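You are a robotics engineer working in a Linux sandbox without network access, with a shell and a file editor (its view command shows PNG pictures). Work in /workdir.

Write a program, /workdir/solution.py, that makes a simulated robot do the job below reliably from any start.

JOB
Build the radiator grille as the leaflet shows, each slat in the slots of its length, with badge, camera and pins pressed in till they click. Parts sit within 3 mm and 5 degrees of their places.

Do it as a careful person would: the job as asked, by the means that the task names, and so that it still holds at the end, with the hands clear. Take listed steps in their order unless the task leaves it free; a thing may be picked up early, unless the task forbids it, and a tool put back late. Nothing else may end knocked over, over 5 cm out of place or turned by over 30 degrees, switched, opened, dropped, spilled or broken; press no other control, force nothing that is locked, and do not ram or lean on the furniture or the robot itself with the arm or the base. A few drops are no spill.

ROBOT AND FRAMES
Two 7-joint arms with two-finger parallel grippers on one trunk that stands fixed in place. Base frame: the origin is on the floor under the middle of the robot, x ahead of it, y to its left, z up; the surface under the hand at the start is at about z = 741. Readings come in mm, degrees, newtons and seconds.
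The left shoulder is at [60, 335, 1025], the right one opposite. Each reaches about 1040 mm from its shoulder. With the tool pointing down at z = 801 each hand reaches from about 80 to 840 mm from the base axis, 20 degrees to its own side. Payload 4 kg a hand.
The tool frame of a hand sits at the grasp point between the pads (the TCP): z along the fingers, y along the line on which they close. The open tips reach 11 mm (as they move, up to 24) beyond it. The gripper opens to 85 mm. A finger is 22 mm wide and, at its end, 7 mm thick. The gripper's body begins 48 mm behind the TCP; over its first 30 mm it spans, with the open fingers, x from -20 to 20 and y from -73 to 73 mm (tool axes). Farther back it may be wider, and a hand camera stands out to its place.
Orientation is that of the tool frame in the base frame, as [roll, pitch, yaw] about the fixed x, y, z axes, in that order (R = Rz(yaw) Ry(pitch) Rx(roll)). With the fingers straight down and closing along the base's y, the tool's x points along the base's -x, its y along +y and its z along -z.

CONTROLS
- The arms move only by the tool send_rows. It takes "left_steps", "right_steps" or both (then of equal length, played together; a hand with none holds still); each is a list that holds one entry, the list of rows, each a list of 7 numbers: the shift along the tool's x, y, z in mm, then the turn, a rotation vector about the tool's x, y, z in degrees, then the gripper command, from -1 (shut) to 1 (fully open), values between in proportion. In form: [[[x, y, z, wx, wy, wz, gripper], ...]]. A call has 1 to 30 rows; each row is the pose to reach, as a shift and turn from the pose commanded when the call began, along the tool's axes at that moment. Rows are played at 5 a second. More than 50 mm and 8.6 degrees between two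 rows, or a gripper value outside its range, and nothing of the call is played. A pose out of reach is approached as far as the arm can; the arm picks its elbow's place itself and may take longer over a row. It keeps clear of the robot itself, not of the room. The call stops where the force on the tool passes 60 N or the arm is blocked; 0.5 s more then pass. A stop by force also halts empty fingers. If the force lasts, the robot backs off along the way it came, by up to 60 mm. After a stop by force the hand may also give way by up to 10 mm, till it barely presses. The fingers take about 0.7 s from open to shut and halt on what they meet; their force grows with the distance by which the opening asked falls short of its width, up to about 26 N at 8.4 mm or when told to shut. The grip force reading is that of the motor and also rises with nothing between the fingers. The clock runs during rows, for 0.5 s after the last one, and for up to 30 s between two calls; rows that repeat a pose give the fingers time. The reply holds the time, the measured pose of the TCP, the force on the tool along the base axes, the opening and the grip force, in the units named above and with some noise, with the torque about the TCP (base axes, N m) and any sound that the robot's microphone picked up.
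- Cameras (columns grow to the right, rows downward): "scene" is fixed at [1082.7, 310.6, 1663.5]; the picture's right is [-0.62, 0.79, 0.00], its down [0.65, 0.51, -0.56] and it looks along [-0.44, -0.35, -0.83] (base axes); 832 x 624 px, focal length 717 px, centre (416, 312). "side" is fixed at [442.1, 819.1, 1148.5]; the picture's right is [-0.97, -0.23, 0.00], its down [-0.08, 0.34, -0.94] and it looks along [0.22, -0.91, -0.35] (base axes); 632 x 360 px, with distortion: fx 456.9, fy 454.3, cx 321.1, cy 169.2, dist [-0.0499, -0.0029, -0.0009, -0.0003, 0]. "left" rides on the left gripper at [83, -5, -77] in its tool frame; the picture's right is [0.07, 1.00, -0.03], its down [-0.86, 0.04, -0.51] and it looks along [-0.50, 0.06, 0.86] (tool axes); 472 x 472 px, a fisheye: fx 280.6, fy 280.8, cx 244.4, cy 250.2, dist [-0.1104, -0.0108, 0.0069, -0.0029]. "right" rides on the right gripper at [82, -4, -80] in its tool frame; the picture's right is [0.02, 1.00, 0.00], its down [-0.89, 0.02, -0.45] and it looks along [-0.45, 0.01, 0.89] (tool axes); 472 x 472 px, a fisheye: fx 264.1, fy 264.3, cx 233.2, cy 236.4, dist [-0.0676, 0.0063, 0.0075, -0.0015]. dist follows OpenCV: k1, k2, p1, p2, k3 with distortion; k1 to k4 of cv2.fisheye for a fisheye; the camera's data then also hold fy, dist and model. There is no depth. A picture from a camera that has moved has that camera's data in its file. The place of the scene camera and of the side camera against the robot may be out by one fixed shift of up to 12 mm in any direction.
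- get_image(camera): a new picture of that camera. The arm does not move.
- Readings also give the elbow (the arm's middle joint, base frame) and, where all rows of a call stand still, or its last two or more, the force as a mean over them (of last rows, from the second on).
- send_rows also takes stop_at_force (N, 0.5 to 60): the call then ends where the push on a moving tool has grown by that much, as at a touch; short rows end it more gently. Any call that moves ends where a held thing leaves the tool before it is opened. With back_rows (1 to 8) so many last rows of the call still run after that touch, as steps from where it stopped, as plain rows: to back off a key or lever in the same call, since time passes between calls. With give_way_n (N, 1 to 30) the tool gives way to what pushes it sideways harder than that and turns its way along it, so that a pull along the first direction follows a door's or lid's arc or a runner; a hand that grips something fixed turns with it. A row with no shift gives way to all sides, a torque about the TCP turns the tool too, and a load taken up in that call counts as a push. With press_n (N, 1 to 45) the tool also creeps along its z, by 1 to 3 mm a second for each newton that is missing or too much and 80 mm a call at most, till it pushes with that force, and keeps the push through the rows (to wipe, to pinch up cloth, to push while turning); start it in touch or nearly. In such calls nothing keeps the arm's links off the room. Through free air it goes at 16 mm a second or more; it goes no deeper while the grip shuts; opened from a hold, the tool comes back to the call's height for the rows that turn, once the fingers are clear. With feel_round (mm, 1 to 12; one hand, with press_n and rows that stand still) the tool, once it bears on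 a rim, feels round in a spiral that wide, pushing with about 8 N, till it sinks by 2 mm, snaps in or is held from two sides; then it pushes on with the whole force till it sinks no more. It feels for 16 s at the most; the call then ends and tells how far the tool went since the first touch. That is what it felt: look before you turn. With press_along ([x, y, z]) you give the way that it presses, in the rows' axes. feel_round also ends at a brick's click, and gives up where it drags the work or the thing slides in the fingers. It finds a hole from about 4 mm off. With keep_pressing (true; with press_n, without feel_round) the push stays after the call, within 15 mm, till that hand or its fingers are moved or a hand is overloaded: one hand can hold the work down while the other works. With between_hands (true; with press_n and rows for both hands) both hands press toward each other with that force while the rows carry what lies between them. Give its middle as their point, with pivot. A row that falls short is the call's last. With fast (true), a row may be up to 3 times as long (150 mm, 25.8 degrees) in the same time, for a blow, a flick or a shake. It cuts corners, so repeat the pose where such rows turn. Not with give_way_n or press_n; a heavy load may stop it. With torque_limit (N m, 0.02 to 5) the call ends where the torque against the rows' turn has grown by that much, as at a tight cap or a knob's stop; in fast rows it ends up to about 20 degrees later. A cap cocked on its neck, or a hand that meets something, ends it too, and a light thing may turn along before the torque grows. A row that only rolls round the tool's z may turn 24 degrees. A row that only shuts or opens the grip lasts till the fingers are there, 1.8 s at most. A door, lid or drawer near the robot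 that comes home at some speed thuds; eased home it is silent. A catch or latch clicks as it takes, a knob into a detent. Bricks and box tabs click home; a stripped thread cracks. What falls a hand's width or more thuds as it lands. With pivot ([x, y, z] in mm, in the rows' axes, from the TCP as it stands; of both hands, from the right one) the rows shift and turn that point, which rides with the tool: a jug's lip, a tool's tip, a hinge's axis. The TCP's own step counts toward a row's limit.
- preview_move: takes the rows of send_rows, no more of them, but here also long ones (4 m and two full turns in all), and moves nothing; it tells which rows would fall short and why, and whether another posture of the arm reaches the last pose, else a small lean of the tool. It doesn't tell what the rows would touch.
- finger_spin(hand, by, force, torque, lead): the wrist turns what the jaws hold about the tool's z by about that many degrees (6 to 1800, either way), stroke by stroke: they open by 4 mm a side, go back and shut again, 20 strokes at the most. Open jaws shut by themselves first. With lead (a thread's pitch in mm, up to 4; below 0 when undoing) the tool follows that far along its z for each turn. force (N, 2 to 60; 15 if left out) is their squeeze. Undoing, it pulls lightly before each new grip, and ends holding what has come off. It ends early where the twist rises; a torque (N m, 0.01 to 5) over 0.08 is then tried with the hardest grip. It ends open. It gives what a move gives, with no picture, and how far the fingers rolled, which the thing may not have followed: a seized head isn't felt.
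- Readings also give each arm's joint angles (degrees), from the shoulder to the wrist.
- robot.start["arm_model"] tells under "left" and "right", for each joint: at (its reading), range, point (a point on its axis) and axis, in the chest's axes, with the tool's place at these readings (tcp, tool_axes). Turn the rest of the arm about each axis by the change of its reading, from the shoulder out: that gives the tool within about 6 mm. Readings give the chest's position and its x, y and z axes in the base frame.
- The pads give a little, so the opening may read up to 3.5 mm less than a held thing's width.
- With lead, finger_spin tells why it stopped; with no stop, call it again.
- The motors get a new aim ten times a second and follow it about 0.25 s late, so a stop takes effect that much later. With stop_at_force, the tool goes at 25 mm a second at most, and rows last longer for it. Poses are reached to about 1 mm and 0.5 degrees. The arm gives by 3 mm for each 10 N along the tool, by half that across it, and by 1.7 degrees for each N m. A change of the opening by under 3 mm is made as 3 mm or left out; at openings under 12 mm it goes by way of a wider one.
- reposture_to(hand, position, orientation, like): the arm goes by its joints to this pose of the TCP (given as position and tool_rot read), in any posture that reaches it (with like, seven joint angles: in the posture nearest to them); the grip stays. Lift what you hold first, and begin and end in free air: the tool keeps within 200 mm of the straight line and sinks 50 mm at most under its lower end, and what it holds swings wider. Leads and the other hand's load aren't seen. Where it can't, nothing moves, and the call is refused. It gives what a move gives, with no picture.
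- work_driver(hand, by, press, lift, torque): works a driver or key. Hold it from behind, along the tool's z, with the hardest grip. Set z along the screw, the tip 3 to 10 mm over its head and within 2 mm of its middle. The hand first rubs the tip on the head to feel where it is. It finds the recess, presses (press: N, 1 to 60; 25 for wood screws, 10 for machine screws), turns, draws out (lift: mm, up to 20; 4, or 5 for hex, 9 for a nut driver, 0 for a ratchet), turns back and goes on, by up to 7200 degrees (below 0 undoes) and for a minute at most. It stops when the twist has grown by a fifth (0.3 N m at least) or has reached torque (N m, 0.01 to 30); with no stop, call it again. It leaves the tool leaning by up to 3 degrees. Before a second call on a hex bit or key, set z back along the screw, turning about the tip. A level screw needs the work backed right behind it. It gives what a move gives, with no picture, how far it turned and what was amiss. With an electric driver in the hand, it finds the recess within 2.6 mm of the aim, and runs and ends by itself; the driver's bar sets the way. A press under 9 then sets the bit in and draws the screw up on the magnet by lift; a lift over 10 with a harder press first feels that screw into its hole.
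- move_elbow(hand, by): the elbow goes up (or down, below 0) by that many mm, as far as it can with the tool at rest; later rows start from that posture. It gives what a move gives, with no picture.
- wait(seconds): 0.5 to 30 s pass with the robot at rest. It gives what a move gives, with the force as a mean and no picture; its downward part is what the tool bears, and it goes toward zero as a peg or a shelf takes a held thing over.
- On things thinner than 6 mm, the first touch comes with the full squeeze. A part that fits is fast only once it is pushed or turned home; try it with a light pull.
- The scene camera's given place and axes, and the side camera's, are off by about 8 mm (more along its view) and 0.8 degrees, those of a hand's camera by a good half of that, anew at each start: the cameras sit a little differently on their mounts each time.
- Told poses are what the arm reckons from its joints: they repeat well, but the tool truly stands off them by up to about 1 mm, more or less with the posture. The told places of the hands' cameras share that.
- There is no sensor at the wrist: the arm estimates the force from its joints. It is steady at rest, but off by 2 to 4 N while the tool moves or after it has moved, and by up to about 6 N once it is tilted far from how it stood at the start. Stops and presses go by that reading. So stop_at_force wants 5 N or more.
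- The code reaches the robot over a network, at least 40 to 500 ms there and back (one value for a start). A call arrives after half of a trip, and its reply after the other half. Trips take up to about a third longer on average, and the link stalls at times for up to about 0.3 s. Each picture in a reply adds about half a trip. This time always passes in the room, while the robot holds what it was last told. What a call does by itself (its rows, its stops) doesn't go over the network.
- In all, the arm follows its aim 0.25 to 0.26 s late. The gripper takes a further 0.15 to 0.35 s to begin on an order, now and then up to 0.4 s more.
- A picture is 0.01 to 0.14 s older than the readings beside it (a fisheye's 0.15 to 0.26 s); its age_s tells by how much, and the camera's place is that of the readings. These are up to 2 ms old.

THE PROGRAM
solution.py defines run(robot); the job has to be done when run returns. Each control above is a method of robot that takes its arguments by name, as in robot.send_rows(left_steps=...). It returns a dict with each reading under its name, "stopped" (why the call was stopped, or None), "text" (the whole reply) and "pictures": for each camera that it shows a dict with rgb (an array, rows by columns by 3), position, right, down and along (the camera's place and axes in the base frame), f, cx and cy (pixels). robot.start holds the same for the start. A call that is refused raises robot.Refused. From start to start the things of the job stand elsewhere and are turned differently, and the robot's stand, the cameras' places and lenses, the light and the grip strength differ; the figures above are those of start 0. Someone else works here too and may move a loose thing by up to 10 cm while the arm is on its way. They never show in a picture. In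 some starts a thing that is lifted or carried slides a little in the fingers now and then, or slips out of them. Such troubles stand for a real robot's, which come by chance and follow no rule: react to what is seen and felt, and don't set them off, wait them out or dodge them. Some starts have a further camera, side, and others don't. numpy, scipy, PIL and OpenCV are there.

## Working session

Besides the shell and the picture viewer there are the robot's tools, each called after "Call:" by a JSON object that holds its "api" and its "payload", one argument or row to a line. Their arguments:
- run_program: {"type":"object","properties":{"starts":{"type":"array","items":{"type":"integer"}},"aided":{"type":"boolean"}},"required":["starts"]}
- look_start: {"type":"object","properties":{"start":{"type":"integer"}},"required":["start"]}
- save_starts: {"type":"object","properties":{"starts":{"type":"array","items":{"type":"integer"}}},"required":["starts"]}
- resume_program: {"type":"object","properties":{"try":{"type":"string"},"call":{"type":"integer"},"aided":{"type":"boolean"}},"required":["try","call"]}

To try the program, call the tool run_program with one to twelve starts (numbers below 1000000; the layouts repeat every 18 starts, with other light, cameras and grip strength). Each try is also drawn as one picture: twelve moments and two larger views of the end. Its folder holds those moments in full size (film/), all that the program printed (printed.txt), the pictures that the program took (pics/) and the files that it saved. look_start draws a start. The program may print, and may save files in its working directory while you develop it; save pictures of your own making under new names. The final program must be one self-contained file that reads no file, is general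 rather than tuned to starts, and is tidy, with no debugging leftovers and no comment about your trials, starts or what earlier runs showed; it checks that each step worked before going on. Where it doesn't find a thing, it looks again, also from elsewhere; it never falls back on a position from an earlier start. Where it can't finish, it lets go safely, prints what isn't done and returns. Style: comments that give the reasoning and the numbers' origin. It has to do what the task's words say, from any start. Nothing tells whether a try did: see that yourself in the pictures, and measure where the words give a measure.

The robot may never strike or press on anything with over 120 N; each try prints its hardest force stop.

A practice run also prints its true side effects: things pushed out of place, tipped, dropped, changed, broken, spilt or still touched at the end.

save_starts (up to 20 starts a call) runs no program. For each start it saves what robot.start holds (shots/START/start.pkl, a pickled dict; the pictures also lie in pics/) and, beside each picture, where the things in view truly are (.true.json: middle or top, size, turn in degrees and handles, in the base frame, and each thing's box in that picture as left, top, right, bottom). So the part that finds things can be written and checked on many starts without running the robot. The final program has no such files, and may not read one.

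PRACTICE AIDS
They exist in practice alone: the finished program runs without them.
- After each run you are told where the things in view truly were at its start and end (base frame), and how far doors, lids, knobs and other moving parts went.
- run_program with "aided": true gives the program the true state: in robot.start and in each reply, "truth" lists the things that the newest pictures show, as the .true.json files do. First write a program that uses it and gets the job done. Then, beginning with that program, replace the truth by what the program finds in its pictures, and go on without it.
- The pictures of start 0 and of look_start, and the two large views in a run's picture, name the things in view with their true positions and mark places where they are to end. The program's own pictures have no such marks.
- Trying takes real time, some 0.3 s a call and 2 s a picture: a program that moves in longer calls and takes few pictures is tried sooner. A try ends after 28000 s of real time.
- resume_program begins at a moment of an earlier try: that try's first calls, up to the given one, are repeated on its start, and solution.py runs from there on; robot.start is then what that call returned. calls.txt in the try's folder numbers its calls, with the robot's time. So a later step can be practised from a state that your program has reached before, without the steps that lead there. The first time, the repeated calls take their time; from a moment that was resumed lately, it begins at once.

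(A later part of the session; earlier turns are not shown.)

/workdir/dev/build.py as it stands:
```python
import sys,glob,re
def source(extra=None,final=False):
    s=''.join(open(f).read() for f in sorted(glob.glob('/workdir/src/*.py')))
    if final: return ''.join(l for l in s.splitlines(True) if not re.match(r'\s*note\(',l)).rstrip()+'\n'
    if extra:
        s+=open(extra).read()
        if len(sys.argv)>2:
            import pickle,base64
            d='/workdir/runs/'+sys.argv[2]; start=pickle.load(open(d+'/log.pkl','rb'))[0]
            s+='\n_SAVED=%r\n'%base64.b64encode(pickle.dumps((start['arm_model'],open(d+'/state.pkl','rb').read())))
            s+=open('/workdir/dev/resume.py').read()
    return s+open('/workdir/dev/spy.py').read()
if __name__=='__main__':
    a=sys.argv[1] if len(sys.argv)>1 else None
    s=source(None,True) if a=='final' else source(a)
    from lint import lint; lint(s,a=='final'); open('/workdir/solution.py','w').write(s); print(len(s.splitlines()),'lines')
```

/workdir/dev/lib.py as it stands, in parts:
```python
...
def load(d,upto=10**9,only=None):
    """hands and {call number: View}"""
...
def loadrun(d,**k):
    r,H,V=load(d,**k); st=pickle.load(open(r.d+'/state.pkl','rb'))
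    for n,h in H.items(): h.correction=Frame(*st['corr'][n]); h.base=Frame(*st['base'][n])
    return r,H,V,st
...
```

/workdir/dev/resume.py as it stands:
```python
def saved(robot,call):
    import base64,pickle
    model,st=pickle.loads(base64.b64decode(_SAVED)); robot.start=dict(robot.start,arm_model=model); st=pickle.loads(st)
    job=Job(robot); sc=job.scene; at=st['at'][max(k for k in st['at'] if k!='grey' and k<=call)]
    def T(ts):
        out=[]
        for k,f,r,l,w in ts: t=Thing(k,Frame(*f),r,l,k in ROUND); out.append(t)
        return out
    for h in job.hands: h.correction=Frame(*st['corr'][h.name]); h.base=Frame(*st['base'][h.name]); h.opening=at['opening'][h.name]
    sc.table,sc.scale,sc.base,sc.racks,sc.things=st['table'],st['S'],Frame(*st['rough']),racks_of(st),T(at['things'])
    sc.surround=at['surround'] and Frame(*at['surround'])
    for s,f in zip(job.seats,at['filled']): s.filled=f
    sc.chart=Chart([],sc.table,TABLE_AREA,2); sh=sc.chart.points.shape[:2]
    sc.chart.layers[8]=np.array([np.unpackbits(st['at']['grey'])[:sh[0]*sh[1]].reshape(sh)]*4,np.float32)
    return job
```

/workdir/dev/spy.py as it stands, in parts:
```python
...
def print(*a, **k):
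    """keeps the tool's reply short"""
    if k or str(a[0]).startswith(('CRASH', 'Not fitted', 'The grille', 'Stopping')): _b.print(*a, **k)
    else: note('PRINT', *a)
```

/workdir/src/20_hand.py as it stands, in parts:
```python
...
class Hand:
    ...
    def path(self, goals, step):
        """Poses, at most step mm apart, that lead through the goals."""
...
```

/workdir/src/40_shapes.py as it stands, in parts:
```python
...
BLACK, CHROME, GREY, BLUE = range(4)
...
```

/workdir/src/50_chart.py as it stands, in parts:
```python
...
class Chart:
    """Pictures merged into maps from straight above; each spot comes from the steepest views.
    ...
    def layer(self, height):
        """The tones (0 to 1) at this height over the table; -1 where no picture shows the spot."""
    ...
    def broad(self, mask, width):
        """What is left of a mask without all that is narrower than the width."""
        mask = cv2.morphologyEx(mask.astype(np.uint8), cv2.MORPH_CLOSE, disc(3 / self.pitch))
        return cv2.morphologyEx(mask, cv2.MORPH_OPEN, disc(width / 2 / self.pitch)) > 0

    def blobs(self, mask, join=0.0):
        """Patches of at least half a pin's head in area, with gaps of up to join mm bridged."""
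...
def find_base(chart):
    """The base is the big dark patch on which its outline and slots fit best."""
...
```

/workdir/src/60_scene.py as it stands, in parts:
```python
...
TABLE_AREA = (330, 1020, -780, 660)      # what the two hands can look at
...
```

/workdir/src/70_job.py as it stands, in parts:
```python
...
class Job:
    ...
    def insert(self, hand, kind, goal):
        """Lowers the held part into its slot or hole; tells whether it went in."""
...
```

```bash
cd /workdir && grep -v reply runs/031_start108/notes.txt | cut -c1-170 | head -30; python dev/build.py
```

```text
[39] stock [('pin', -90, 609.0, -216.0, 0.95)]
[43] round [((0, 0), (0.41)), ((-90, 0), (0.86)), ((0, 180), (0.32))]
[43] INSPECT pin -> pin (-90, 0) <[608.85, -215.04, 739.53] 76.93> 0.86 ('push pin', [608.0, -216.0, 747.0], 167.0, 90, 741.0)
[46] FETCH [-0.11, -0.62, -0.51] 27.5
[46] DRAW [-61.52, -16.48, 0.0]
[56] round [((0, 0), (0.16)), ((-90, 0), (0.86)), ((0, 180), (0.24))]
[56] INSPECT None -> pin (-90, 0) <[499.63, -289.5, 740.38] -0.02> 0.86 ('push pin', [499.0, -290.0, 747.0], -180.0, 90, 741.0)
[60] round [((0, 0), (0.08)), ((-90, 0), (0.86)), ((0, 180), (0.22))]
[60] INSPECT pin -> pin (-90, 0) <[499.62, -289.33, 740.5] 0.00> 0.86 ('push pin', [499.0, -290.0, 747.0], -180.0, 90, 741.0)
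[63] grip 12.1 11.9 [0.03, 0.03, 0.29]
[72] round [((0, 0), (0.86)), ((-90, 0), (0.38)), ((0, 180), (0.48))]
[72] INSPECT None -> pin (0, 0) <[500.22, -278.58, 738.41] -5.54> 0.86 ('push pin', [500.0, -279.0, 755.0], -110.0, 0, 741.0)
[74] SIGHT pin right 15 <[-0.38, -0.95, -0.0] 0.01> 0.87
[76] INSPECT pin -> pin (0, 0) <[500.13, -278.65, 738.41] -5.54> 0.92 ('push pin', [500.0, -279.0, 755.0], -110.0, 0, 741.0)
[79] grip 12.1 11.9 [0.13, -0.36, -0.26]
[82] HOLD <[-0.12, 0.03, 0.02] 0.00> 0.6 <[-1.1, 0.08, 0.18] -0.00> 0 0.85 [593.59, -255.53, 790.94] ('push pin', [593.0, -256.0, 808.0], -110.0, 1, 794.0)
[85] INSERT [-0.52, -0.39, -5.53]
[86] PUSHED [-1.82, 0.21, 2.82]
[91] PROBE x 5.82
[92] PRESS 28 [0.12, 0.42, 0.43] [-4.9, 0.6, 4.9]
[96] PROBE x 0.32
[97] CHECKPOINT 17
[97] cpu 4.37
2008 lines
```

Call:
{"api": "run_program", "payload": {
  "starts": [216,217,218,219,220,221,222,223,224]
}}

```text
start 216: the program ran to its end; ended at 955 s after 454 calls; force stops 0; side effects: none; picture: runs/032_start216/film.png
truly, at the start (base frame, mm): longest slat middle [782.0, 264.0, 753.0], turned -96.0 degrees; longest slat middle [634.0, 163.0, 753.0], turned -85.0 degrees; long slat middle [706.0, -600.0, 753.0], turned -119.0 degrees; long slat middle [508.0, 107.0, 753.0], turned -101.0 degrees; medium slat middle [592.0, -390.0, 753.0], turned 70.0 degrees; medium slat middle [475.0, -497.0, 753.0], turned 77.0 degrees; short slat middle [568.0, -466.0, 753.0], turned 70.0 degrees; short slat middle [724.0, 351.0, 753.0], turned 75.0 degrees; shortest slat middle [646.0, 104.0, 753.0], turned 70.0 degrees; shortest slat middle [428.0, -393.0, 753.0], turned 97.0 degrees; centre bar middle [632.0, 267.0, 751.0], turned -94.0 degrees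; grille surround middle [501.0, -119.0, 747.0], turned -90.0 degrees; ring badge middle [737.0, 178.0, 756.0], turned -96.0 degrees; front camera middle [731.0, 123.0, 758.0], turned -96.0 degrees; push pin middle [680.0, -391.0, 761.0], turned -96.0 degrees; push pin middle [676.0, -423.0, 761.0], turned -96.0 degrees
truly, at the end (base frame, mm): longest slat middle [679.0, -178.0, 768.0], turned -96.0 degrees; longest slat middle [687.0, -97.0, 768.0], turned -96.0 degrees; long slat middle [679.0, -204.0, 768.0], turned -96.0 degrees; long slat middle [692.0, -72.0, 768.0], turned -96.0 degrees; medium slat middle [699.0, -48.0, 768.0], turned 84.0 degrees; medium slat middle [681.0, -228.0, 768.0], turned 84.0 degrees; short slat middle [683.0, -254.0, 768.0], turned 84.0 degrees; short slat middle [706.0, -23.0, 768.0], turned 84.0 degrees; shortest slat middle [715.0, 1.0, 768.0], turned 84.0 degrees; shortest slat middle [686.0, -279.0, 768.0], turned 84.0 degrees; centre bar middle [679.0, -136.0, 765.0], turned -96.0 degrees; grille surround middle [679.0, -137.0, 771.0], turned -96.0 degrees; ring badge middle [694.0, -138.0, 774.0], turned -96.0 degrees; front camera middle [654.0, -134.0, 776.0], turned -96.0 degrees; push pin middle [737.0, -143.0, 773.0], turned -96.0 degrees; push pin middle [648.0, -52.0, 773.0], turned -95.0 degrees
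The grille is built.

start 217: the program ran to its end; ended at 1177 s after 486 calls; force stops 0; side effects: none; picture: runs/032_start217/film.png
truly, at the start (base frame, mm): longest slat middle [467.0, 258.0, 759.0], turned 73.0 degrees; longest slat middle [499.0, 344.0, 759.0], turned 111.0 degrees; long slat middle [799.0, 353.0, 759.0], turned 142.0 degrees; long slat middle [614.0, 249.0, 759.0], turned 115.0 degrees; medium slat middle [629.0, -245.0, 759.0], turned 95.0 degrees; medium slat middle [515.0, -278.0, 759.0], turned 77.0 degrees; short slat middle [631.0, -286.0, 759.0], turned 82.0 degrees; short slat middle [665.0, -454.0, 759.0], turned 70.0 degrees; shortest slat middle [537.0, -370.0, 759.0], turned -80.0 degrees; shortest slat middle [593.0, 465.0, 759.0], turned -119.0 degrees; centre bar middle [514.0, 411.0, 757.0], turned -97.0 degrees; grille surround middle [527.0, -11.0, 753.0], turned -95.0 degrees; ring badge middle [688.0, 333.0, 763.0], turned -85.0 degrees; front camera middle [694.0, 272.0, 765.0], turned -85.0 degrees; push pin middle [738.0, -234.0, 768.0], turned -85.0 degrees; push pin middle [741.0, -269.0, 768.0], turned -85.0 degrees
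truly, at the end (base frame, mm): longest slat middle [689.0, 55.0, 776.0], turned 95.0 degrees; longest slat middle [697.0, -33.0, 776.0], turned 95.0 degrees; long slat middle [703.0, -60.0, 776.0], turned 95.0 degrees; long slat middle [691.0, 82.0, 776.0], turned 95.0 degrees; medium slat middle [693.0, 110.0, 776.0], turned 95.0 degrees; medium slat middle [710.0, -87.0, 776.0], turned 95.0 degrees; short slat middle [695.0, 137.0, 776.0], turned 95.0 degrees; short slat middle [718.0, -114.0, 776.0], turned 95.0 degrees; shortest slat middle [726.0, -140.0, 776.0], turned -85.0 degrees; shortest slat middle [699.0, 166.0, 776.0], turned -85.0 degrees; centre bar middle [690.0, 11.0, 773.0], turned -85.0 degrees; grille surround middle [690.0, 10.0, 779.0], turned -85.0 degrees; ring badge middle [706.0, 12.0, 782.0], turned -85.0 degrees; front camera middle [662.0, 8.0, 784.0], turned -86.0 degrees; push pin middle [752.0, 16.0, 781.0], turned -84.0 degrees; push pin middle [640.0, 95.0, 781.0], turned -84.0 degrees
The grille is built.

start 218: the program ran to its end; ended at 1078 s after 498 calls; force stops 0; side effects: none; picture: runs/032_start218/film.png
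truly, at the start (base frame, mm): longest slat middle [608.0, 323.0, 761.0], turned -65.0 degrees; longest slat middle [685.0, -258.0, 761.0], turned -94.0 degrees; long slat middle [599.0, 243.0, 761.0], turned -83.0 degrees; long slat middle [497.0, -356.0, 761.0], turned -71.0 degrees; medium slat middle [523.0, -449.0, 761.0], turned 111.0 degrees; medium slat middle [653.0, -334.0, 761.0], turned 72.0 degrees; short slat middle [648.0, 388.0, 761.0], turned 62.0 degrees; short slat middle [578.0, 206.0, 761.0], turned 89.0 degrees; shortest slat middle [456.0, 181.0, 761.0], turned 103.0 degrees; shortest slat middle [818.0, -484.0, 761.0], turned 115.0 degrees; centre bar middle [513.0, 346.0, 758.0], turned -98.0 degrees; grille surround middle [524.0, -40.0, 755.0], turned -99.0 degrees; ring badge middle [713.0, 261.0, 764.0], turned -89.0 degrees; front camera middle [714.0, 205.0, 766.0], turned -89.0 degrees; push pin middle [722.0, -311.0, 769.0], turned -89.0 degrees; push pin middle [722.0, -343.0, 769.0], turned -89.0 degrees
truly, at the end (base frame, mm): longest slat middle [696.0, -100.0, 776.0], turned -89.0 degrees; longest slat middle [695.0, -18.0, 776.0], turned -89.0 degrees; long slat middle [697.0, 8.0, 776.0], turned -89.0 degrees; long slat middle [700.0, -124.0, 776.0], turned -89.0 degrees; medium slat middle [704.0, -150.0, 776.0], turned 91.0 degrees; medium slat middle [702.0, 33.0, 776.0], turned 91.0 degrees; short slat middle [709.0, -175.0, 776.0], turned 91.0 degrees; short slat middle [706.0, 58.0, 776.0], turned 91.0 degrees; shortest slat middle [711.0, 84.0, 776.0], turned 91.0 degrees; shortest slat middle [715.0, -200.0, 776.0], turned 91.0 degrees; centre bar middle [692.0, -58.0, 773.0], turned -89.0 degrees; grille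 surround middle [692.0, -59.0, 779.0], turned -89.0 degrees; ring badge middle [707.0, -58.0, 782.0], turned -89.0 degrees; front camera middle [666.0, -58.0, 784.0], turned -89.0 degrees; push pin middle [750.0, -58.0, 781.0], turned -89.0 degrees; push pin middle [651.0, 22.0, 781.0], turned -89.0 degrees
The grille is built.

start 219: the program ran to its end; ended at 1173 s after 522 calls; force stops 0; side effects: none; picture: runs/032_start219/film.png
truly, at the start (base frame, mm): longest slat middle [550.0, -322.0, 746.0], turned 101.0 degrees; longest slat middle [479.0, -291.0, 746.0], turned -70.0 degrees; long slat middle [554.0, -404.0, 746.0], turned -103.0 degrees; long slat middle [796.0, 330.0, 746.0], turned -86.0 degrees; medium slat middle [808.0, -534.0, 746.0], turned -123.0 degrees; medium slat middle [457.0, -387.0, 746.0], turned -66.0 degrees; short slat middle [647.0, 245.0, 746.0], turned -108.0 degrees; short slat middle [633.0, 157.0, 746.0], turned 118.0 degrees; shortest slat middle [815.0, 259.0, 746.0], turned -80.0 degrees; shortest slat middle [578.0, 218.0, 746.0], turned -72.0 degrees; centre bar middle [634.0, 338.0, 743.0], turned -80.0 degrees; grille surround middle [550.0, -70.0, 740.0], turned -88.0 degrees; ring badge middle [738.0, 236.0, 749.0], turned -93.0 degrees; front camera middle [736.0, 180.0, 751.0], turned -93.0 degrees; push pin middle [712.0, -336.0, 753.0], turned -93.0 degrees; push pin middle [710.0, -368.0, 753.0], turned -93.0 degrees
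truly, at the end (base frame, mm): longest slat middle [699.0, -123.0, 760.0], turned 87.0 degrees; longest slat middle [703.0, -41.0, 760.0], turned -93.0 degrees; long slat middle [707.0, -16.0, 760.0], turned -93.0 degrees; long slat middle [701.0, -148.0, 760.0], turned -93.0 degrees; medium slat middle [704.0, -173.0, 760.0], turned -93.0 degrees; medium slat middle [713.0, 8.0, 760.0], turned -93.0 degrees; short slat middle [708.0, -198.0, 760.0], turned -93.0 degrees; short slat middle [718.0, 33.0, 760.0], turned 88.0 degrees; shortest slat middle [712.0, -223.0, 760.0], turned -93.0 degrees; shortest slat middle [726.0, 58.0, 760.0], turned -93.0 degrees; centre bar middle [697.0, -81.0, 758.0], turned -93.0 degrees; grille surround middle [698.0, -82.0, 764.0], turned -93.0 degrees; ring badge middle [712.0, -82.0, 767.0], turned -93.0 degrees; front camera middle [672.0, -80.0, 768.0], turned -93.0 degrees; push pin middle [755.0, -84.0, 766.0], turned -93.0 degrees; push pin middle [662.0, 1.0, 766.0], turned -93.0 degrees
The grille is built.

start 220: the program ran to its end; ended at 1232 s after 515 calls; force stops 1, the hardest at 60 N; side effects: none; picture: runs/032_start220/film.png
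truly, at the start (base frame, mm): longest slat middle [492.0, -463.0, 759.0], turned -107.0 degrees; longest slat middle [562.0, 160.0, 759.0], turned 102.0 degrees; long slat middle [543.0, -313.0, 759.0], turned -94.0 degrees; long slat middle [589.0, -355.0, 759.0], turned -107.0 degrees; medium slat middle [854.0, 205.0, 759.0], turned 54.0 degrees; medium slat middle [597.0, -452.0, 759.0], turned 61.0 degrees; short slat middle [713.0, 324.0, 759.0], turned 69.0 degrees; short slat middle [808.0, -488.0, 759.0], turned 106.0 degrees; shortest slat middle [509.0, 241.0, 759.0], turned 84.0 degrees; shortest slat middle [606.0, 208.0, 759.0], turned -104.0 degrees; centre bar middle [552.0, 336.0, 757.0], turned -123.0 degrees; grille surround middle [508.0, -82.0, 752.0], turned -83.0 degrees; ring badge middle [727.0, 232.0, 763.0], turned -92.0 degrees; front camera middle [725.0, 168.0, 765.0], turned -92.0 degrees; push pin middle [707.0, -334.0, 768.0], turned -92.0 degrees; push pin middle [706.0, -371.0, 768.0], turned -92.0 degrees
truly, at the end (base frame, mm): longest slat middle [691.0, -137.0, 776.0], turned -92.0 degrees; longest slat middle [694.0, -43.0, 776.0], turned 88.0 degrees; long slat middle [699.0, -14.0, 776.0], turned -92.0 degrees; long slat middle [693.0, -166.0, 776.0], turned -92.0 degrees; medium slat middle [705.0, 15.0, 776.0], turned 88.0 degrees; medium slat middle [697.0, -195.0, 776.0], turned 88.0 degrees; short slat middle [712.0, 44.0, 776.0], turned 88.0 degrees; short slat middle [702.0, -223.0, 776.0], turned 88.0 degrees; shortest slat middle [707.0, -253.0, 776.0], turned 88.0 degrees; shortest slat middle [719.0, 72.0, 776.0], turned -92.0 degrees; centre bar middle [688.0, -89.0, 774.0], turned -92.0 degrees; grille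 surround middle [689.0, -89.0, 780.0], turned -92.0 degrees; ring badge middle [705.0, -90.0, 784.0], turned -92.0 degrees; front camera middle [659.0, -88.0, 786.0], turned -92.0 degrees; push pin middle [755.0, -92.0, 782.0], turned -92.0 degrees; push pin middle [647.0, 6.0, 783.0], turned -92.0 degrees
The grille is built.

start 221: the program ran to its end; ended at 991 s after 459 calls; force stops 0; side effects: none; picture: runs/032_start221/film.png
truly, at the start (base frame, mm): longest slat middle [500.0, -357.0, 759.0], turned -70.0 degrees; longest slat middle [584.0, -296.0, 759.0], turned -99.0 degrees; long slat middle [684.0, 364.0, 759.0], turned 121.0 degrees; long slat middle [518.0, 300.0, 759.0], turned 73.0 degrees; medium slat middle [629.0, -370.0, 759.0], turned -110.0 degrees; medium slat middle [600.0, 441.0, 759.0], turned -106.0 degrees; short slat middle [588.0, 196.0, 759.0], turned -77.0 degrees; short slat middle [612.0, -251.0, 759.0], turned -96.0 degrees; shortest slat middle [523.0, 228.0, 759.0], turned -110.0 degrees; shortest slat middle [515.0, -261.0, 759.0], turned -88.0 degrees; centre bar middle [529.0, 365.0, 756.0], turned -86.0 degrees; grille surround middle [531.0, -20.0, 752.0], turned -94.0 degrees; ring badge middle [703.0, 307.0, 762.0], turned -87.0 degrees; front camera middle [705.0, 251.0, 764.0], turned -87.0 degrees; push pin middle [731.0, -264.0, 766.0], turned -87.0 degrees; push pin middle [732.0, -297.0, 766.0], turned -87.0 degrees
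truly, at the end (base frame, mm): longest slat middle [698.0, -54.0, 773.0], turned -87.0 degrees; longest slat middle [694.0, 28.0, 773.0], turned -87.0 degrees; long slat middle [702.0, -78.0, 773.0], turned 93.0 degrees; long slat middle [696.0, 53.0, 773.0], turned 93.0 degrees; medium slat middle [707.0, -104.0, 773.0], turned -87.0 degrees; medium slat middle [698.0, 78.0, 773.0], turned -87.0 degrees; short slat middle [702.0, 104.0, 773.0], turned -87.0 degrees; short slat middle [714.0, -128.0, 773.0], turned -87.0 degrees; shortest slat middle [707.0, 129.0, 773.0], turned -87.0 degrees; shortest slat middle [721.0, -153.0, 773.0], turned -87.0 degrees; centre bar middle [692.0, -13.0, 771.0], turned -87.0 degrees; grille surround middle [693.0, -13.0, 777.0], turned -87.0 degrees; ring badge middle [707.0, -12.0, 780.0], turned -90.0 degrees; front camera middle [667.0, -14.0, 782.0], turned -87.0 degrees; push pin middle [750.0, -10.0, 779.0], turned -87.0 degrees; push pin middle [649.0, 66.0, 779.0], turned -87.0 degrees
The grille is built.

start 222: the program ran to its end; ended at 1035 s after 471 calls; force stops 0; side effects: none; picture: runs/032_start222/film.png
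truly, at the start (base frame, mm): longest slat middle [648.0, 175.0, 760.0], turned 70.0 degrees; longest slat middle [505.0, -374.0, 760.0], turned 82.0 degrees; long slat middle [592.0, 108.0, 760.0], turned 75.0 degrees; long slat middle [428.0, -481.0, 760.0], turned -82.0 degrees; medium slat middle [854.0, 307.0, 760.0], turned -101.0 degrees; medium slat middle [593.0, -600.0, 760.0], turned 110.0 degrees; short slat middle [584.0, 242.0, 760.0], turned -92.0 degrees; short slat middle [861.0, 200.0, 760.0], turned 75.0 degrees; shortest slat middle [558.0, -499.0, 760.0], turned -132.0 degrees; shortest slat middle [550.0, -426.0, 760.0], turned 80.0 degrees; centre bar middle [625.0, 302.0, 757.0], turned -76.0 degrees; grille surround middle [517.0, -124.0, 753.0], turned -94.0 degrees; ring badge middle [741.0, 190.0, 763.0], turned -96.0 degrees; front camera middle [734.0, 128.0, 766.0], turned -96.0 degrees; push pin middle [678.0, -374.0, 769.0], turned -96.0 degrees; push pin middle [674.0, -410.0, 769.0], turned -96.0 degrees
truly, at the end (base frame, mm): longest slat middle [687.0, -82.0, 777.0], turned 84.0 degrees; longest slat middle [677.0, -172.0, 777.0], turned 84.0 degrees; long slat middle [694.0, -55.0, 777.0], turned 84.0 degrees; long slat middle [677.0, -201.0, 777.0], turned -96.0 degrees; medium slat middle [701.0, -27.0, 777.0], turned -96.0 degrees; medium slat middle [679.0, -230.0, 777.0], turned 84.0 degrees; short slat middle [710.0, 0.0, 777.0], turned -96.0 degrees; short slat middle [681.0, -258.0, 777.0], turned 84.0 degrees; shortest slat middle [684.0, -287.0, 777.0], turned -97.0 degrees; shortest slat middle [720.0, 28.0, 777.0], turned 84.0 degrees; centre bar middle [678.0, -126.0, 774.0], turned -96.0 degrees; grille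 surround middle [679.0, -127.0, 780.0], turned -96.0 degrees; ring badge middle [695.0, -128.0, 783.0], turned -96.0 degrees; front camera middle [650.0, -123.0, 786.0], turned -96.0 degrees; push pin middle [743.0, -134.0, 782.0], turned -96.0 degrees; push pin middle [645.0, -32.0, 782.0], turned -96.0 degrees
The grille is built.

start 223: the program ran to its end; ended at 1141 s after 554 calls; force stops 1, the hardest at 60 N; side effects: none; picture: runs/032_start223/film.png
truly, at the start (base frame, mm): longest slat middle [844.0, -507.0, 749.0], turned -73.0 degrees; longest slat middle [624.0, -447.0, 749.0], turned -48.0 degrees; long slat middle [739.0, 422.0, 749.0], turned 74.0 degrees; long slat middle [808.0, 250.0, 749.0], turned 61.0 degrees; medium slat middle [574.0, 153.0, 749.0], turned 116.0 degrees; medium slat middle [502.0, -329.0, 749.0], turned -89.0 degrees; short slat middle [575.0, 221.0, 749.0], turned 63.0 degrees; short slat middle [507.0, 179.0, 749.0], turned -110.0 degrees; shortest slat middle [635.0, -304.0, 749.0], turned -104.0 degrees; shortest slat middle [643.0, -337.0, 749.0], turned -105.0 degrees; centre bar middle [510.0, 368.0, 746.0], turned -103.0 degrees; grille surround middle [564.0, -65.0, 743.0], turned -91.0 degrees; ring badge middle [737.0, 258.0, 752.0], turned -92.0 degrees; front camera middle [735.0, 202.0, 754.0], turned -92.0 degrees; push pin middle [721.0, -314.0, 757.0], turned -92.0 degrees; push pin middle [720.0, -346.0, 757.0], turned -92.0 degrees
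truly, at the end (base frame, mm): longest slat middle [705.0, -101.0, 764.0], turned -91.0 degrees; longest slat middle [706.0, -20.0, 764.0], turned -92.0 degrees; long slat middle [707.0, -126.0, 764.0], turned 88.0 degrees; long slat middle [711.0, 5.0, 764.0], turned 89.0 degrees; medium slat middle [716.0, 30.0, 764.0], turned 88.0 degrees; medium slat middle [710.0, -151.0, 764.0], turned -92.0 degrees; short slat middle [714.0, -177.0, 764.0], turned 88.0 degrees; short slat middle [721.0, 55.0, 764.0], turned -92.0 degrees; shortest slat middle [727.0, 80.0, 764.0], turned -92.0 degrees; shortest slat middle [719.0, -202.0, 764.0], turned -91.0 degrees; centre bar middle [702.0, -60.0, 761.0], turned -92.0 degrees; grille surround middle [702.0, -60.0, 767.0], turned -92.0 degrees; ring badge middle [716.0, -60.0, 770.0], turned -92.0 degrees; front camera middle [676.0, -59.0, 772.0], turned -92.0 degrees; push pin middle [760.0, -62.0, 769.0], turned -92.0 degrees; push pin middle [665.0, 22.0, 769.0], turned -91.0 degrees
The grille is built.

start 224: the program ran to its end; ended at 1037 s after 476 calls; force stops 0; side effects: none; picture: runs/032_start224/film.png
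truly, at the start (base frame, mm): longest slat middle [647.0, -296.0, 747.0], turned -79.0 degrees; longest slat middle [648.0, -256.0, 747.0], turned -75.0 degrees; long slat middle [634.0, 494.0, 747.0], turned 118.0 degrees; long slat middle [544.0, 229.0, 747.0], turned 114.0 degrees; medium slat middle [701.0, -449.0, 747.0], turned -63.0 degrees; medium slat middle [462.0, 255.0, 747.0], turned -104.0 degrees; short slat middle [592.0, 288.0, 747.0], turned -56.0 degrees; short slat middle [696.0, 387.0, 747.0], turned -88.0 degrees; shortest slat middle [529.0, -414.0, 747.0], turned -66.0 degrees; shortest slat middle [547.0, -290.0, 747.0], turned -77.0 degrees; centre bar middle [537.0, 428.0, 744.0], turned -82.0 degrees; grille surround middle [501.0, -35.0, 740.0], turned -88.0 degrees; ring badge middle [696.0, 331.0, 750.0], turned -86.0 degrees; front camera middle [701.0, 269.0, 752.0], turned -86.0 degrees; push pin middle [740.0, -235.0, 755.0], turned -86.0 degrees; push pin middle [743.0, -271.0, 755.0], turned -86.0 degrees
truly, at the end (base frame, mm): longest slat middle [701.0, -37.0, 763.0], turned -86.0 degrees; longest slat middle [695.0, 53.0, 763.0], turned -85.0 degrees; long slat middle [708.0, -64.0, 763.0], turned 94.0 degrees; long slat middle [696.0, 82.0, 763.0], turned 94.0 degrees; medium slat middle [714.0, -91.0, 763.0], turned -86.0 degrees; medium slat middle [698.0, 109.0, 763.0], turned -86.0 degrees; short slat middle [702.0, 137.0, 763.0], turned -86.0 degrees; short slat middle [721.0, -118.0, 763.0], turned -86.0 degrees; shortest slat middle [731.0, -146.0, 763.0], turned -85.0 degrees; shortest slat middle [706.0, 165.0, 763.0], turned -86.0 degrees; centre bar middle [694.0, 8.0, 761.0], turned -86.0 degrees;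 grille surround middle [695.0, 8.0, 767.0], turned -86.0 degrees; ring badge middle [710.0, 10.0, 770.0], turned -86.0 degrees; front camera middle [666.0, 6.0, 772.0], turned -86.0 degrees; push pin middle [758.0, 13.0, 769.0], turned -86.0 degrees; push pin middle [644.0, 94.0, 770.0], turned -86.0 degrees
The grille is built.
```

```bash
cd /workdir; for d in runs/032_*; do echo "== $d"; grep "PRINT\|LOST\|FETCH\|HANDOVER\|REFUSED\|cpu" $d/notes.txt | cut -c1-150; done; python dev/stats.py '032*' 2>&1 | cut -c1-200 | head -30
```

```text
== runs/032_start216
[454] cpu 41.73
== runs/032_start217
[486] cpu 48.07
== runs/032_start218
[498] cpu 42.95
== runs/032_start219
[290] PRINT surround: it slipped out of the fingers; trying again.
[522] cpu 50.76
== runs/032_start220
[515] cpu 54.17
== runs/032_start221
[459] cpu 44.07
== runs/032_start222
[471] cpu 49.49
== runs/032_start223
[60] PRINT Looking again: the grille's base isn't found.
[554] cpu 56.45
== runs/032_start224
[476] cpu 53.26
FELT bar 1 min [-0.02 -0.36 -0.16] med [-0.02 -0.36 -0.16] max [-0.02 -0.36 -0.16]
FELT slat 2 min [-0.87 -0.05  0.44] med [-0.72  0.17  1.81] max [-0.58  0.38  3.19]
HOLD badge 9 min [-0.33  0.44 -1.86 -0.37  0.53] med [-0.14  0.6  -0.56 -0.13  0.73] max [ 0.14  0.86 -0.03  0.53  0.86]
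HOLD bar 9 min [-0.61  0.75 -0.17 -1.98  0.81] med [-0.22  0.85  0.3  -1.22  0.87] max [ 0.04  0.89  0.5  -0.68  0.91]
HOLD camera 9 min [-0.33  0.62 -0.93  0.03  0.79] med [-0.11  0.7  -0.4   0.38  0.84] max [ 0.11  0.74 -0.19  0.63  0.91]
HOLD pin 45 min [-0.34  0.63 -1.14 -0.15  0.75] med [-0.07  0.86 -0.41  0.06  0.83] max [0.12 0.9  0.25 0.28 0.9 ]
HOLD slat 90 min [-0.57  0.51 -0.69 -1.04  0.56] med [-0.12  0.89 -0.04 -0.21  0.9 ] max [0.18 0.96 4.12 0.43 0.96]
INSERT badge 9 min [-0.91 -0.34 -6.93] med [-0.33  0.1  -6.18] max [ 0.09  0.89 -2.54]
INSERT bar 9 min [-0.62 -0.56 -0.61] med [-0.22 -0.05  0.08] max [0.19 0.35 5.94]
INSERT camera 9 min [-0.93 -0.51 -7.26] med [-0.22  0.08 -6.19] max [ 0.06  0.63 -2.56]
INSERT pin 45 min [-1.1  -1.14 -6.4 ] med [-0.24 -0.15 -5.26] max [ 0.68  0.85 -3.98]
INSERT slat 90 min [-1.03 -1.01 -0.79] med [-0.23 -0.18  0.04] max [0.83 0.52 7.04]
INSPECT badge 9 min [0.82] med [0.86] max [0.96]
INSPECT bar 9 min [0.98] med [0.99] max [0.99]
INSPECT camera 9 min [0.91] med [0.96] max [0.97]
INSPECT pin 45 min [0.92] med [0.92] max [0.95]
INSPECT slat 90 min [0.69] med [0.8] max [0.92]
PRESS badge 7 min [28.   -1.35 -0.37 -0.27] med [28.    0.23  0.06  0.99] max [40.    0.53  0.48  2.01]
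PRESS camera 1 min [28.   -0.13 -0.26  0.07] med [28.   -0.13 -0.26  0.07] max [28.   -0.13 -0.26  0.07]
PRESS pin 39 min [28.   -1.59 -0.91 -0.49] med [28.    0.14  0.31  0.47] max [40.    1.91  1.66  6.3 ]
PROBE badge 16 min [-0.38] med [0.86] max [2.02]
PROBE camera 10 min [-0.82] med [0.04] max [1.15]
PROBE pin 84 min [-0.57] med [0.97] max [7.64]
PUSHED badge 9 min [-2.31 -0.4  -0.76] med [-1.17  0.04 -0.18] max [-0.21  0.89  1.33]
PUSHED camera 9 min [-1.82 -0.21 -1.22] med [-1.6   0.33 -0.15] max [-0.34  0.99  1.22]
PUSHED pin 45 min [-2.96 -1.63 -0.5 ] med [-1.22 -0.44  4.79] max [-0.11  0.48  6.09]
SEATED? bar 9 min [-1.03 -0.16  0.   -0.09  0.78] med [-0.78  0.03  0.    0.02  0.87] max [-0.28  0.37  0.    0.45  0.9 ]
SEATED? slat 90 min [-1.32 -1.4  -0.   -0.65  0.59] med [-0.34 -0.07  0.    0.16  0.86] max [ 0.41  0.59 -0.    0.87  0.96]
SEATED? surround 18 min [-0.31 -1.56 -0.   -0.32  0.61] med [ 0.16  0.15  0.   -0.01  0.71] max [ 0.6   0.9  -0.    0.16  0.8 ]
SIGHT badge 9 min [-1.07 -0.47  0.   -0.05  0.7 ] med [-0.26  0.14  0.    0.01  0.82] max [0.41 0.56 0.   0.11 0.92]
```

```bash
cd /workdir && cat dev/mont.py; python - <<'E'
import glob,os,sys
sys.path.insert(0,'dev')
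from PIL import Image
import numpy as np
rows=[]
for d in sorted(glob.glob('runs/032_*')):
    fs=sorted(glob.glob(d+'/pics/*.png'),key=lambda f:int(os.path.basename(f).split('_')[0]))[-4:]
    rows.append(np.array(Image.open(fs[0]).convert('RGB'))[90:330,:])
    rows.append(np.array(Image.open(fs[2]).convert('RGB'))[90:330,:])
rows+= [np.zeros_like(rows[0])]*2
im=np.vstack([np.hstack(rows[i:i+4]) for i in range(0,20,4)])
Image.fromarray(im).save('v/a.png'); print(im.shape)
E
```

```text
import sys
from PIL import Image, ImageDraw
def mont(files,out,cols=3,scale=1.0,crop=None):
    ims=[Image.open(f).convert('RGB') if isinstance(f,str) else Image.fromarray(f) for f in files]
    if crop: ims=[i.crop(crop) for i in ims]
    ims=[i.resize((int(i.width*scale),int(i.height*scale)),Image.LANCZOS) for i in ims]
    w=max(i.width for i in ims);h=max(i.height for i in ims)
    W=Image.new('RGB',(w*min(cols,len(ims)),h*((len(ims)+cols-1)//cols)))
    for k,i in enumerate(ims):
        if isinstance(files[k],str): ImageDraw.Draw(i).text((2,2),files[k].split('/')[-1],fill=(255,255,0))
        W.paste(i,((k%cols)*w,(k//cols)*h))
    W.save(out)
if __name__=='__main__':
    mont(sys.argv[4:],sys.argv[1],int(sys.argv[2]),float(sys.argv[3]))
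(1200, 1888, 3)
```

View /workdir/v/a.png

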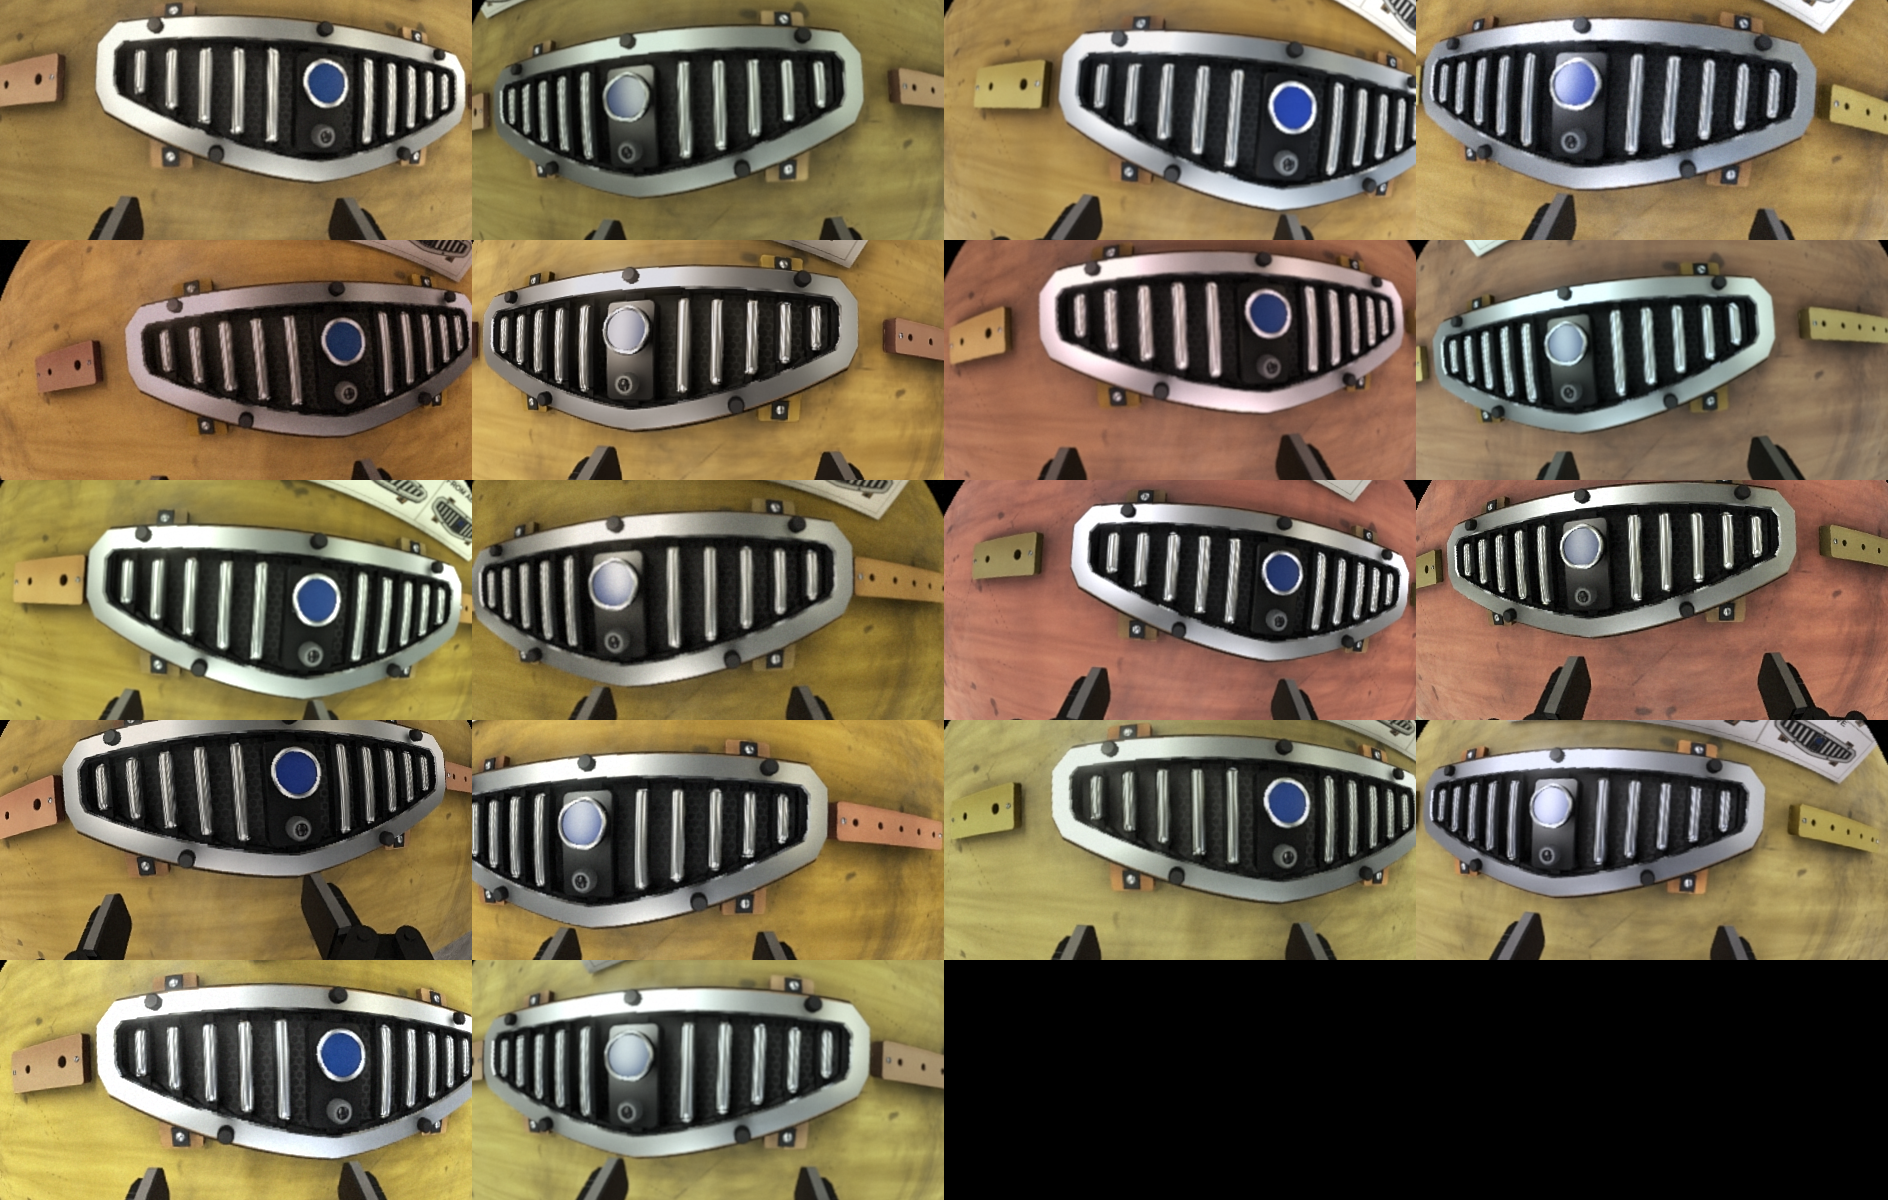

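```bash
cd /workdir && cat > dev/snaps.py <<'E'
import sys,glob,pickle
for d in sorted(glob.glob('/workdir/runs/'+sys.argv[1])):
    s,c=pickle.load(open(d+'/log.pkl','rb'))
    print(d[-12:],[(i+1,r['heard'][:28]) if 'snap' not in r['heard'] else i+1 for i,(n,k,r) in enumerate(c) if r.get('heard')])
E
python dev/snaps.py '032*'; cat > /tmp/tb.py <<'E'
import sys; sys.path.insert(0,'/workdir/dev')
from lib import *
r,H,V,st=loadrun('032_start223',upto=60)
ch=Chart(list(V.values()),st['table'],TABLE_AREA,2)
L=ch.layer(24)[BLACK]
m=ch.broad(L>0.2,60)
for b in ch.blobs(m): print(b.middle,b.length,b.width,b.yaw)
f=find_base(ch); print(f and (f.pose.p,f.score,f.scale), st['rough'][0], st['S'])
im=np.hstack([np.clip(L,0,1),L>.2,m])[::-1,::-1]
Image.fromarray(np.uint8(255*im)).save('v/a.png')
E
python /tmp/tb.py
```

```text
032_start216 [308, 328, 348, 369, 389, 410, 430]
032_start217 [311, 336, 361, 387, 417, 437, 463]
032_start218 [319, 349, 379, 410, 435, 455, 475]
032_start219 [361, 387, 406, 427, 447, 479, 498]
032_start220 [321, 351, 381, 412, 442, 473, 492]
032_start221 [309, 329, 349, 370, 390, 417, 436]
032_start222 [316, 341, 366, 386, 406, 427, 447]
032_start223 [370, 400, 425, 456, 486, 512, 531]
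032_start224 [315, 335, 355, 382, 407, 433, 452]
[ 368.41 -325.97] 195.4796112960385 104.26480455694485 81.39892978885763
[377.29 -60.98] 303.9673011503391 98.46978541122724 89.62451347150494
[375.9  202.07] 129.7233621301205 124.42495193865693 -62.014743007532246
[386.72 401.66] 99.10166938810437 96.64522912780319 4.419863094764565
[ 381. -477.] 68.00000000000006 64.0 -90.0
[686.35 -59.97] 380.80893070471035 175.62514188206308 88.61324145320202
(array([731.98, -61.39, 761.88]), np.float64(0.1951427128478938), np.float64(1.032150873046419)) [753.81 -61.56 761.29] 1.0094149781892099
```

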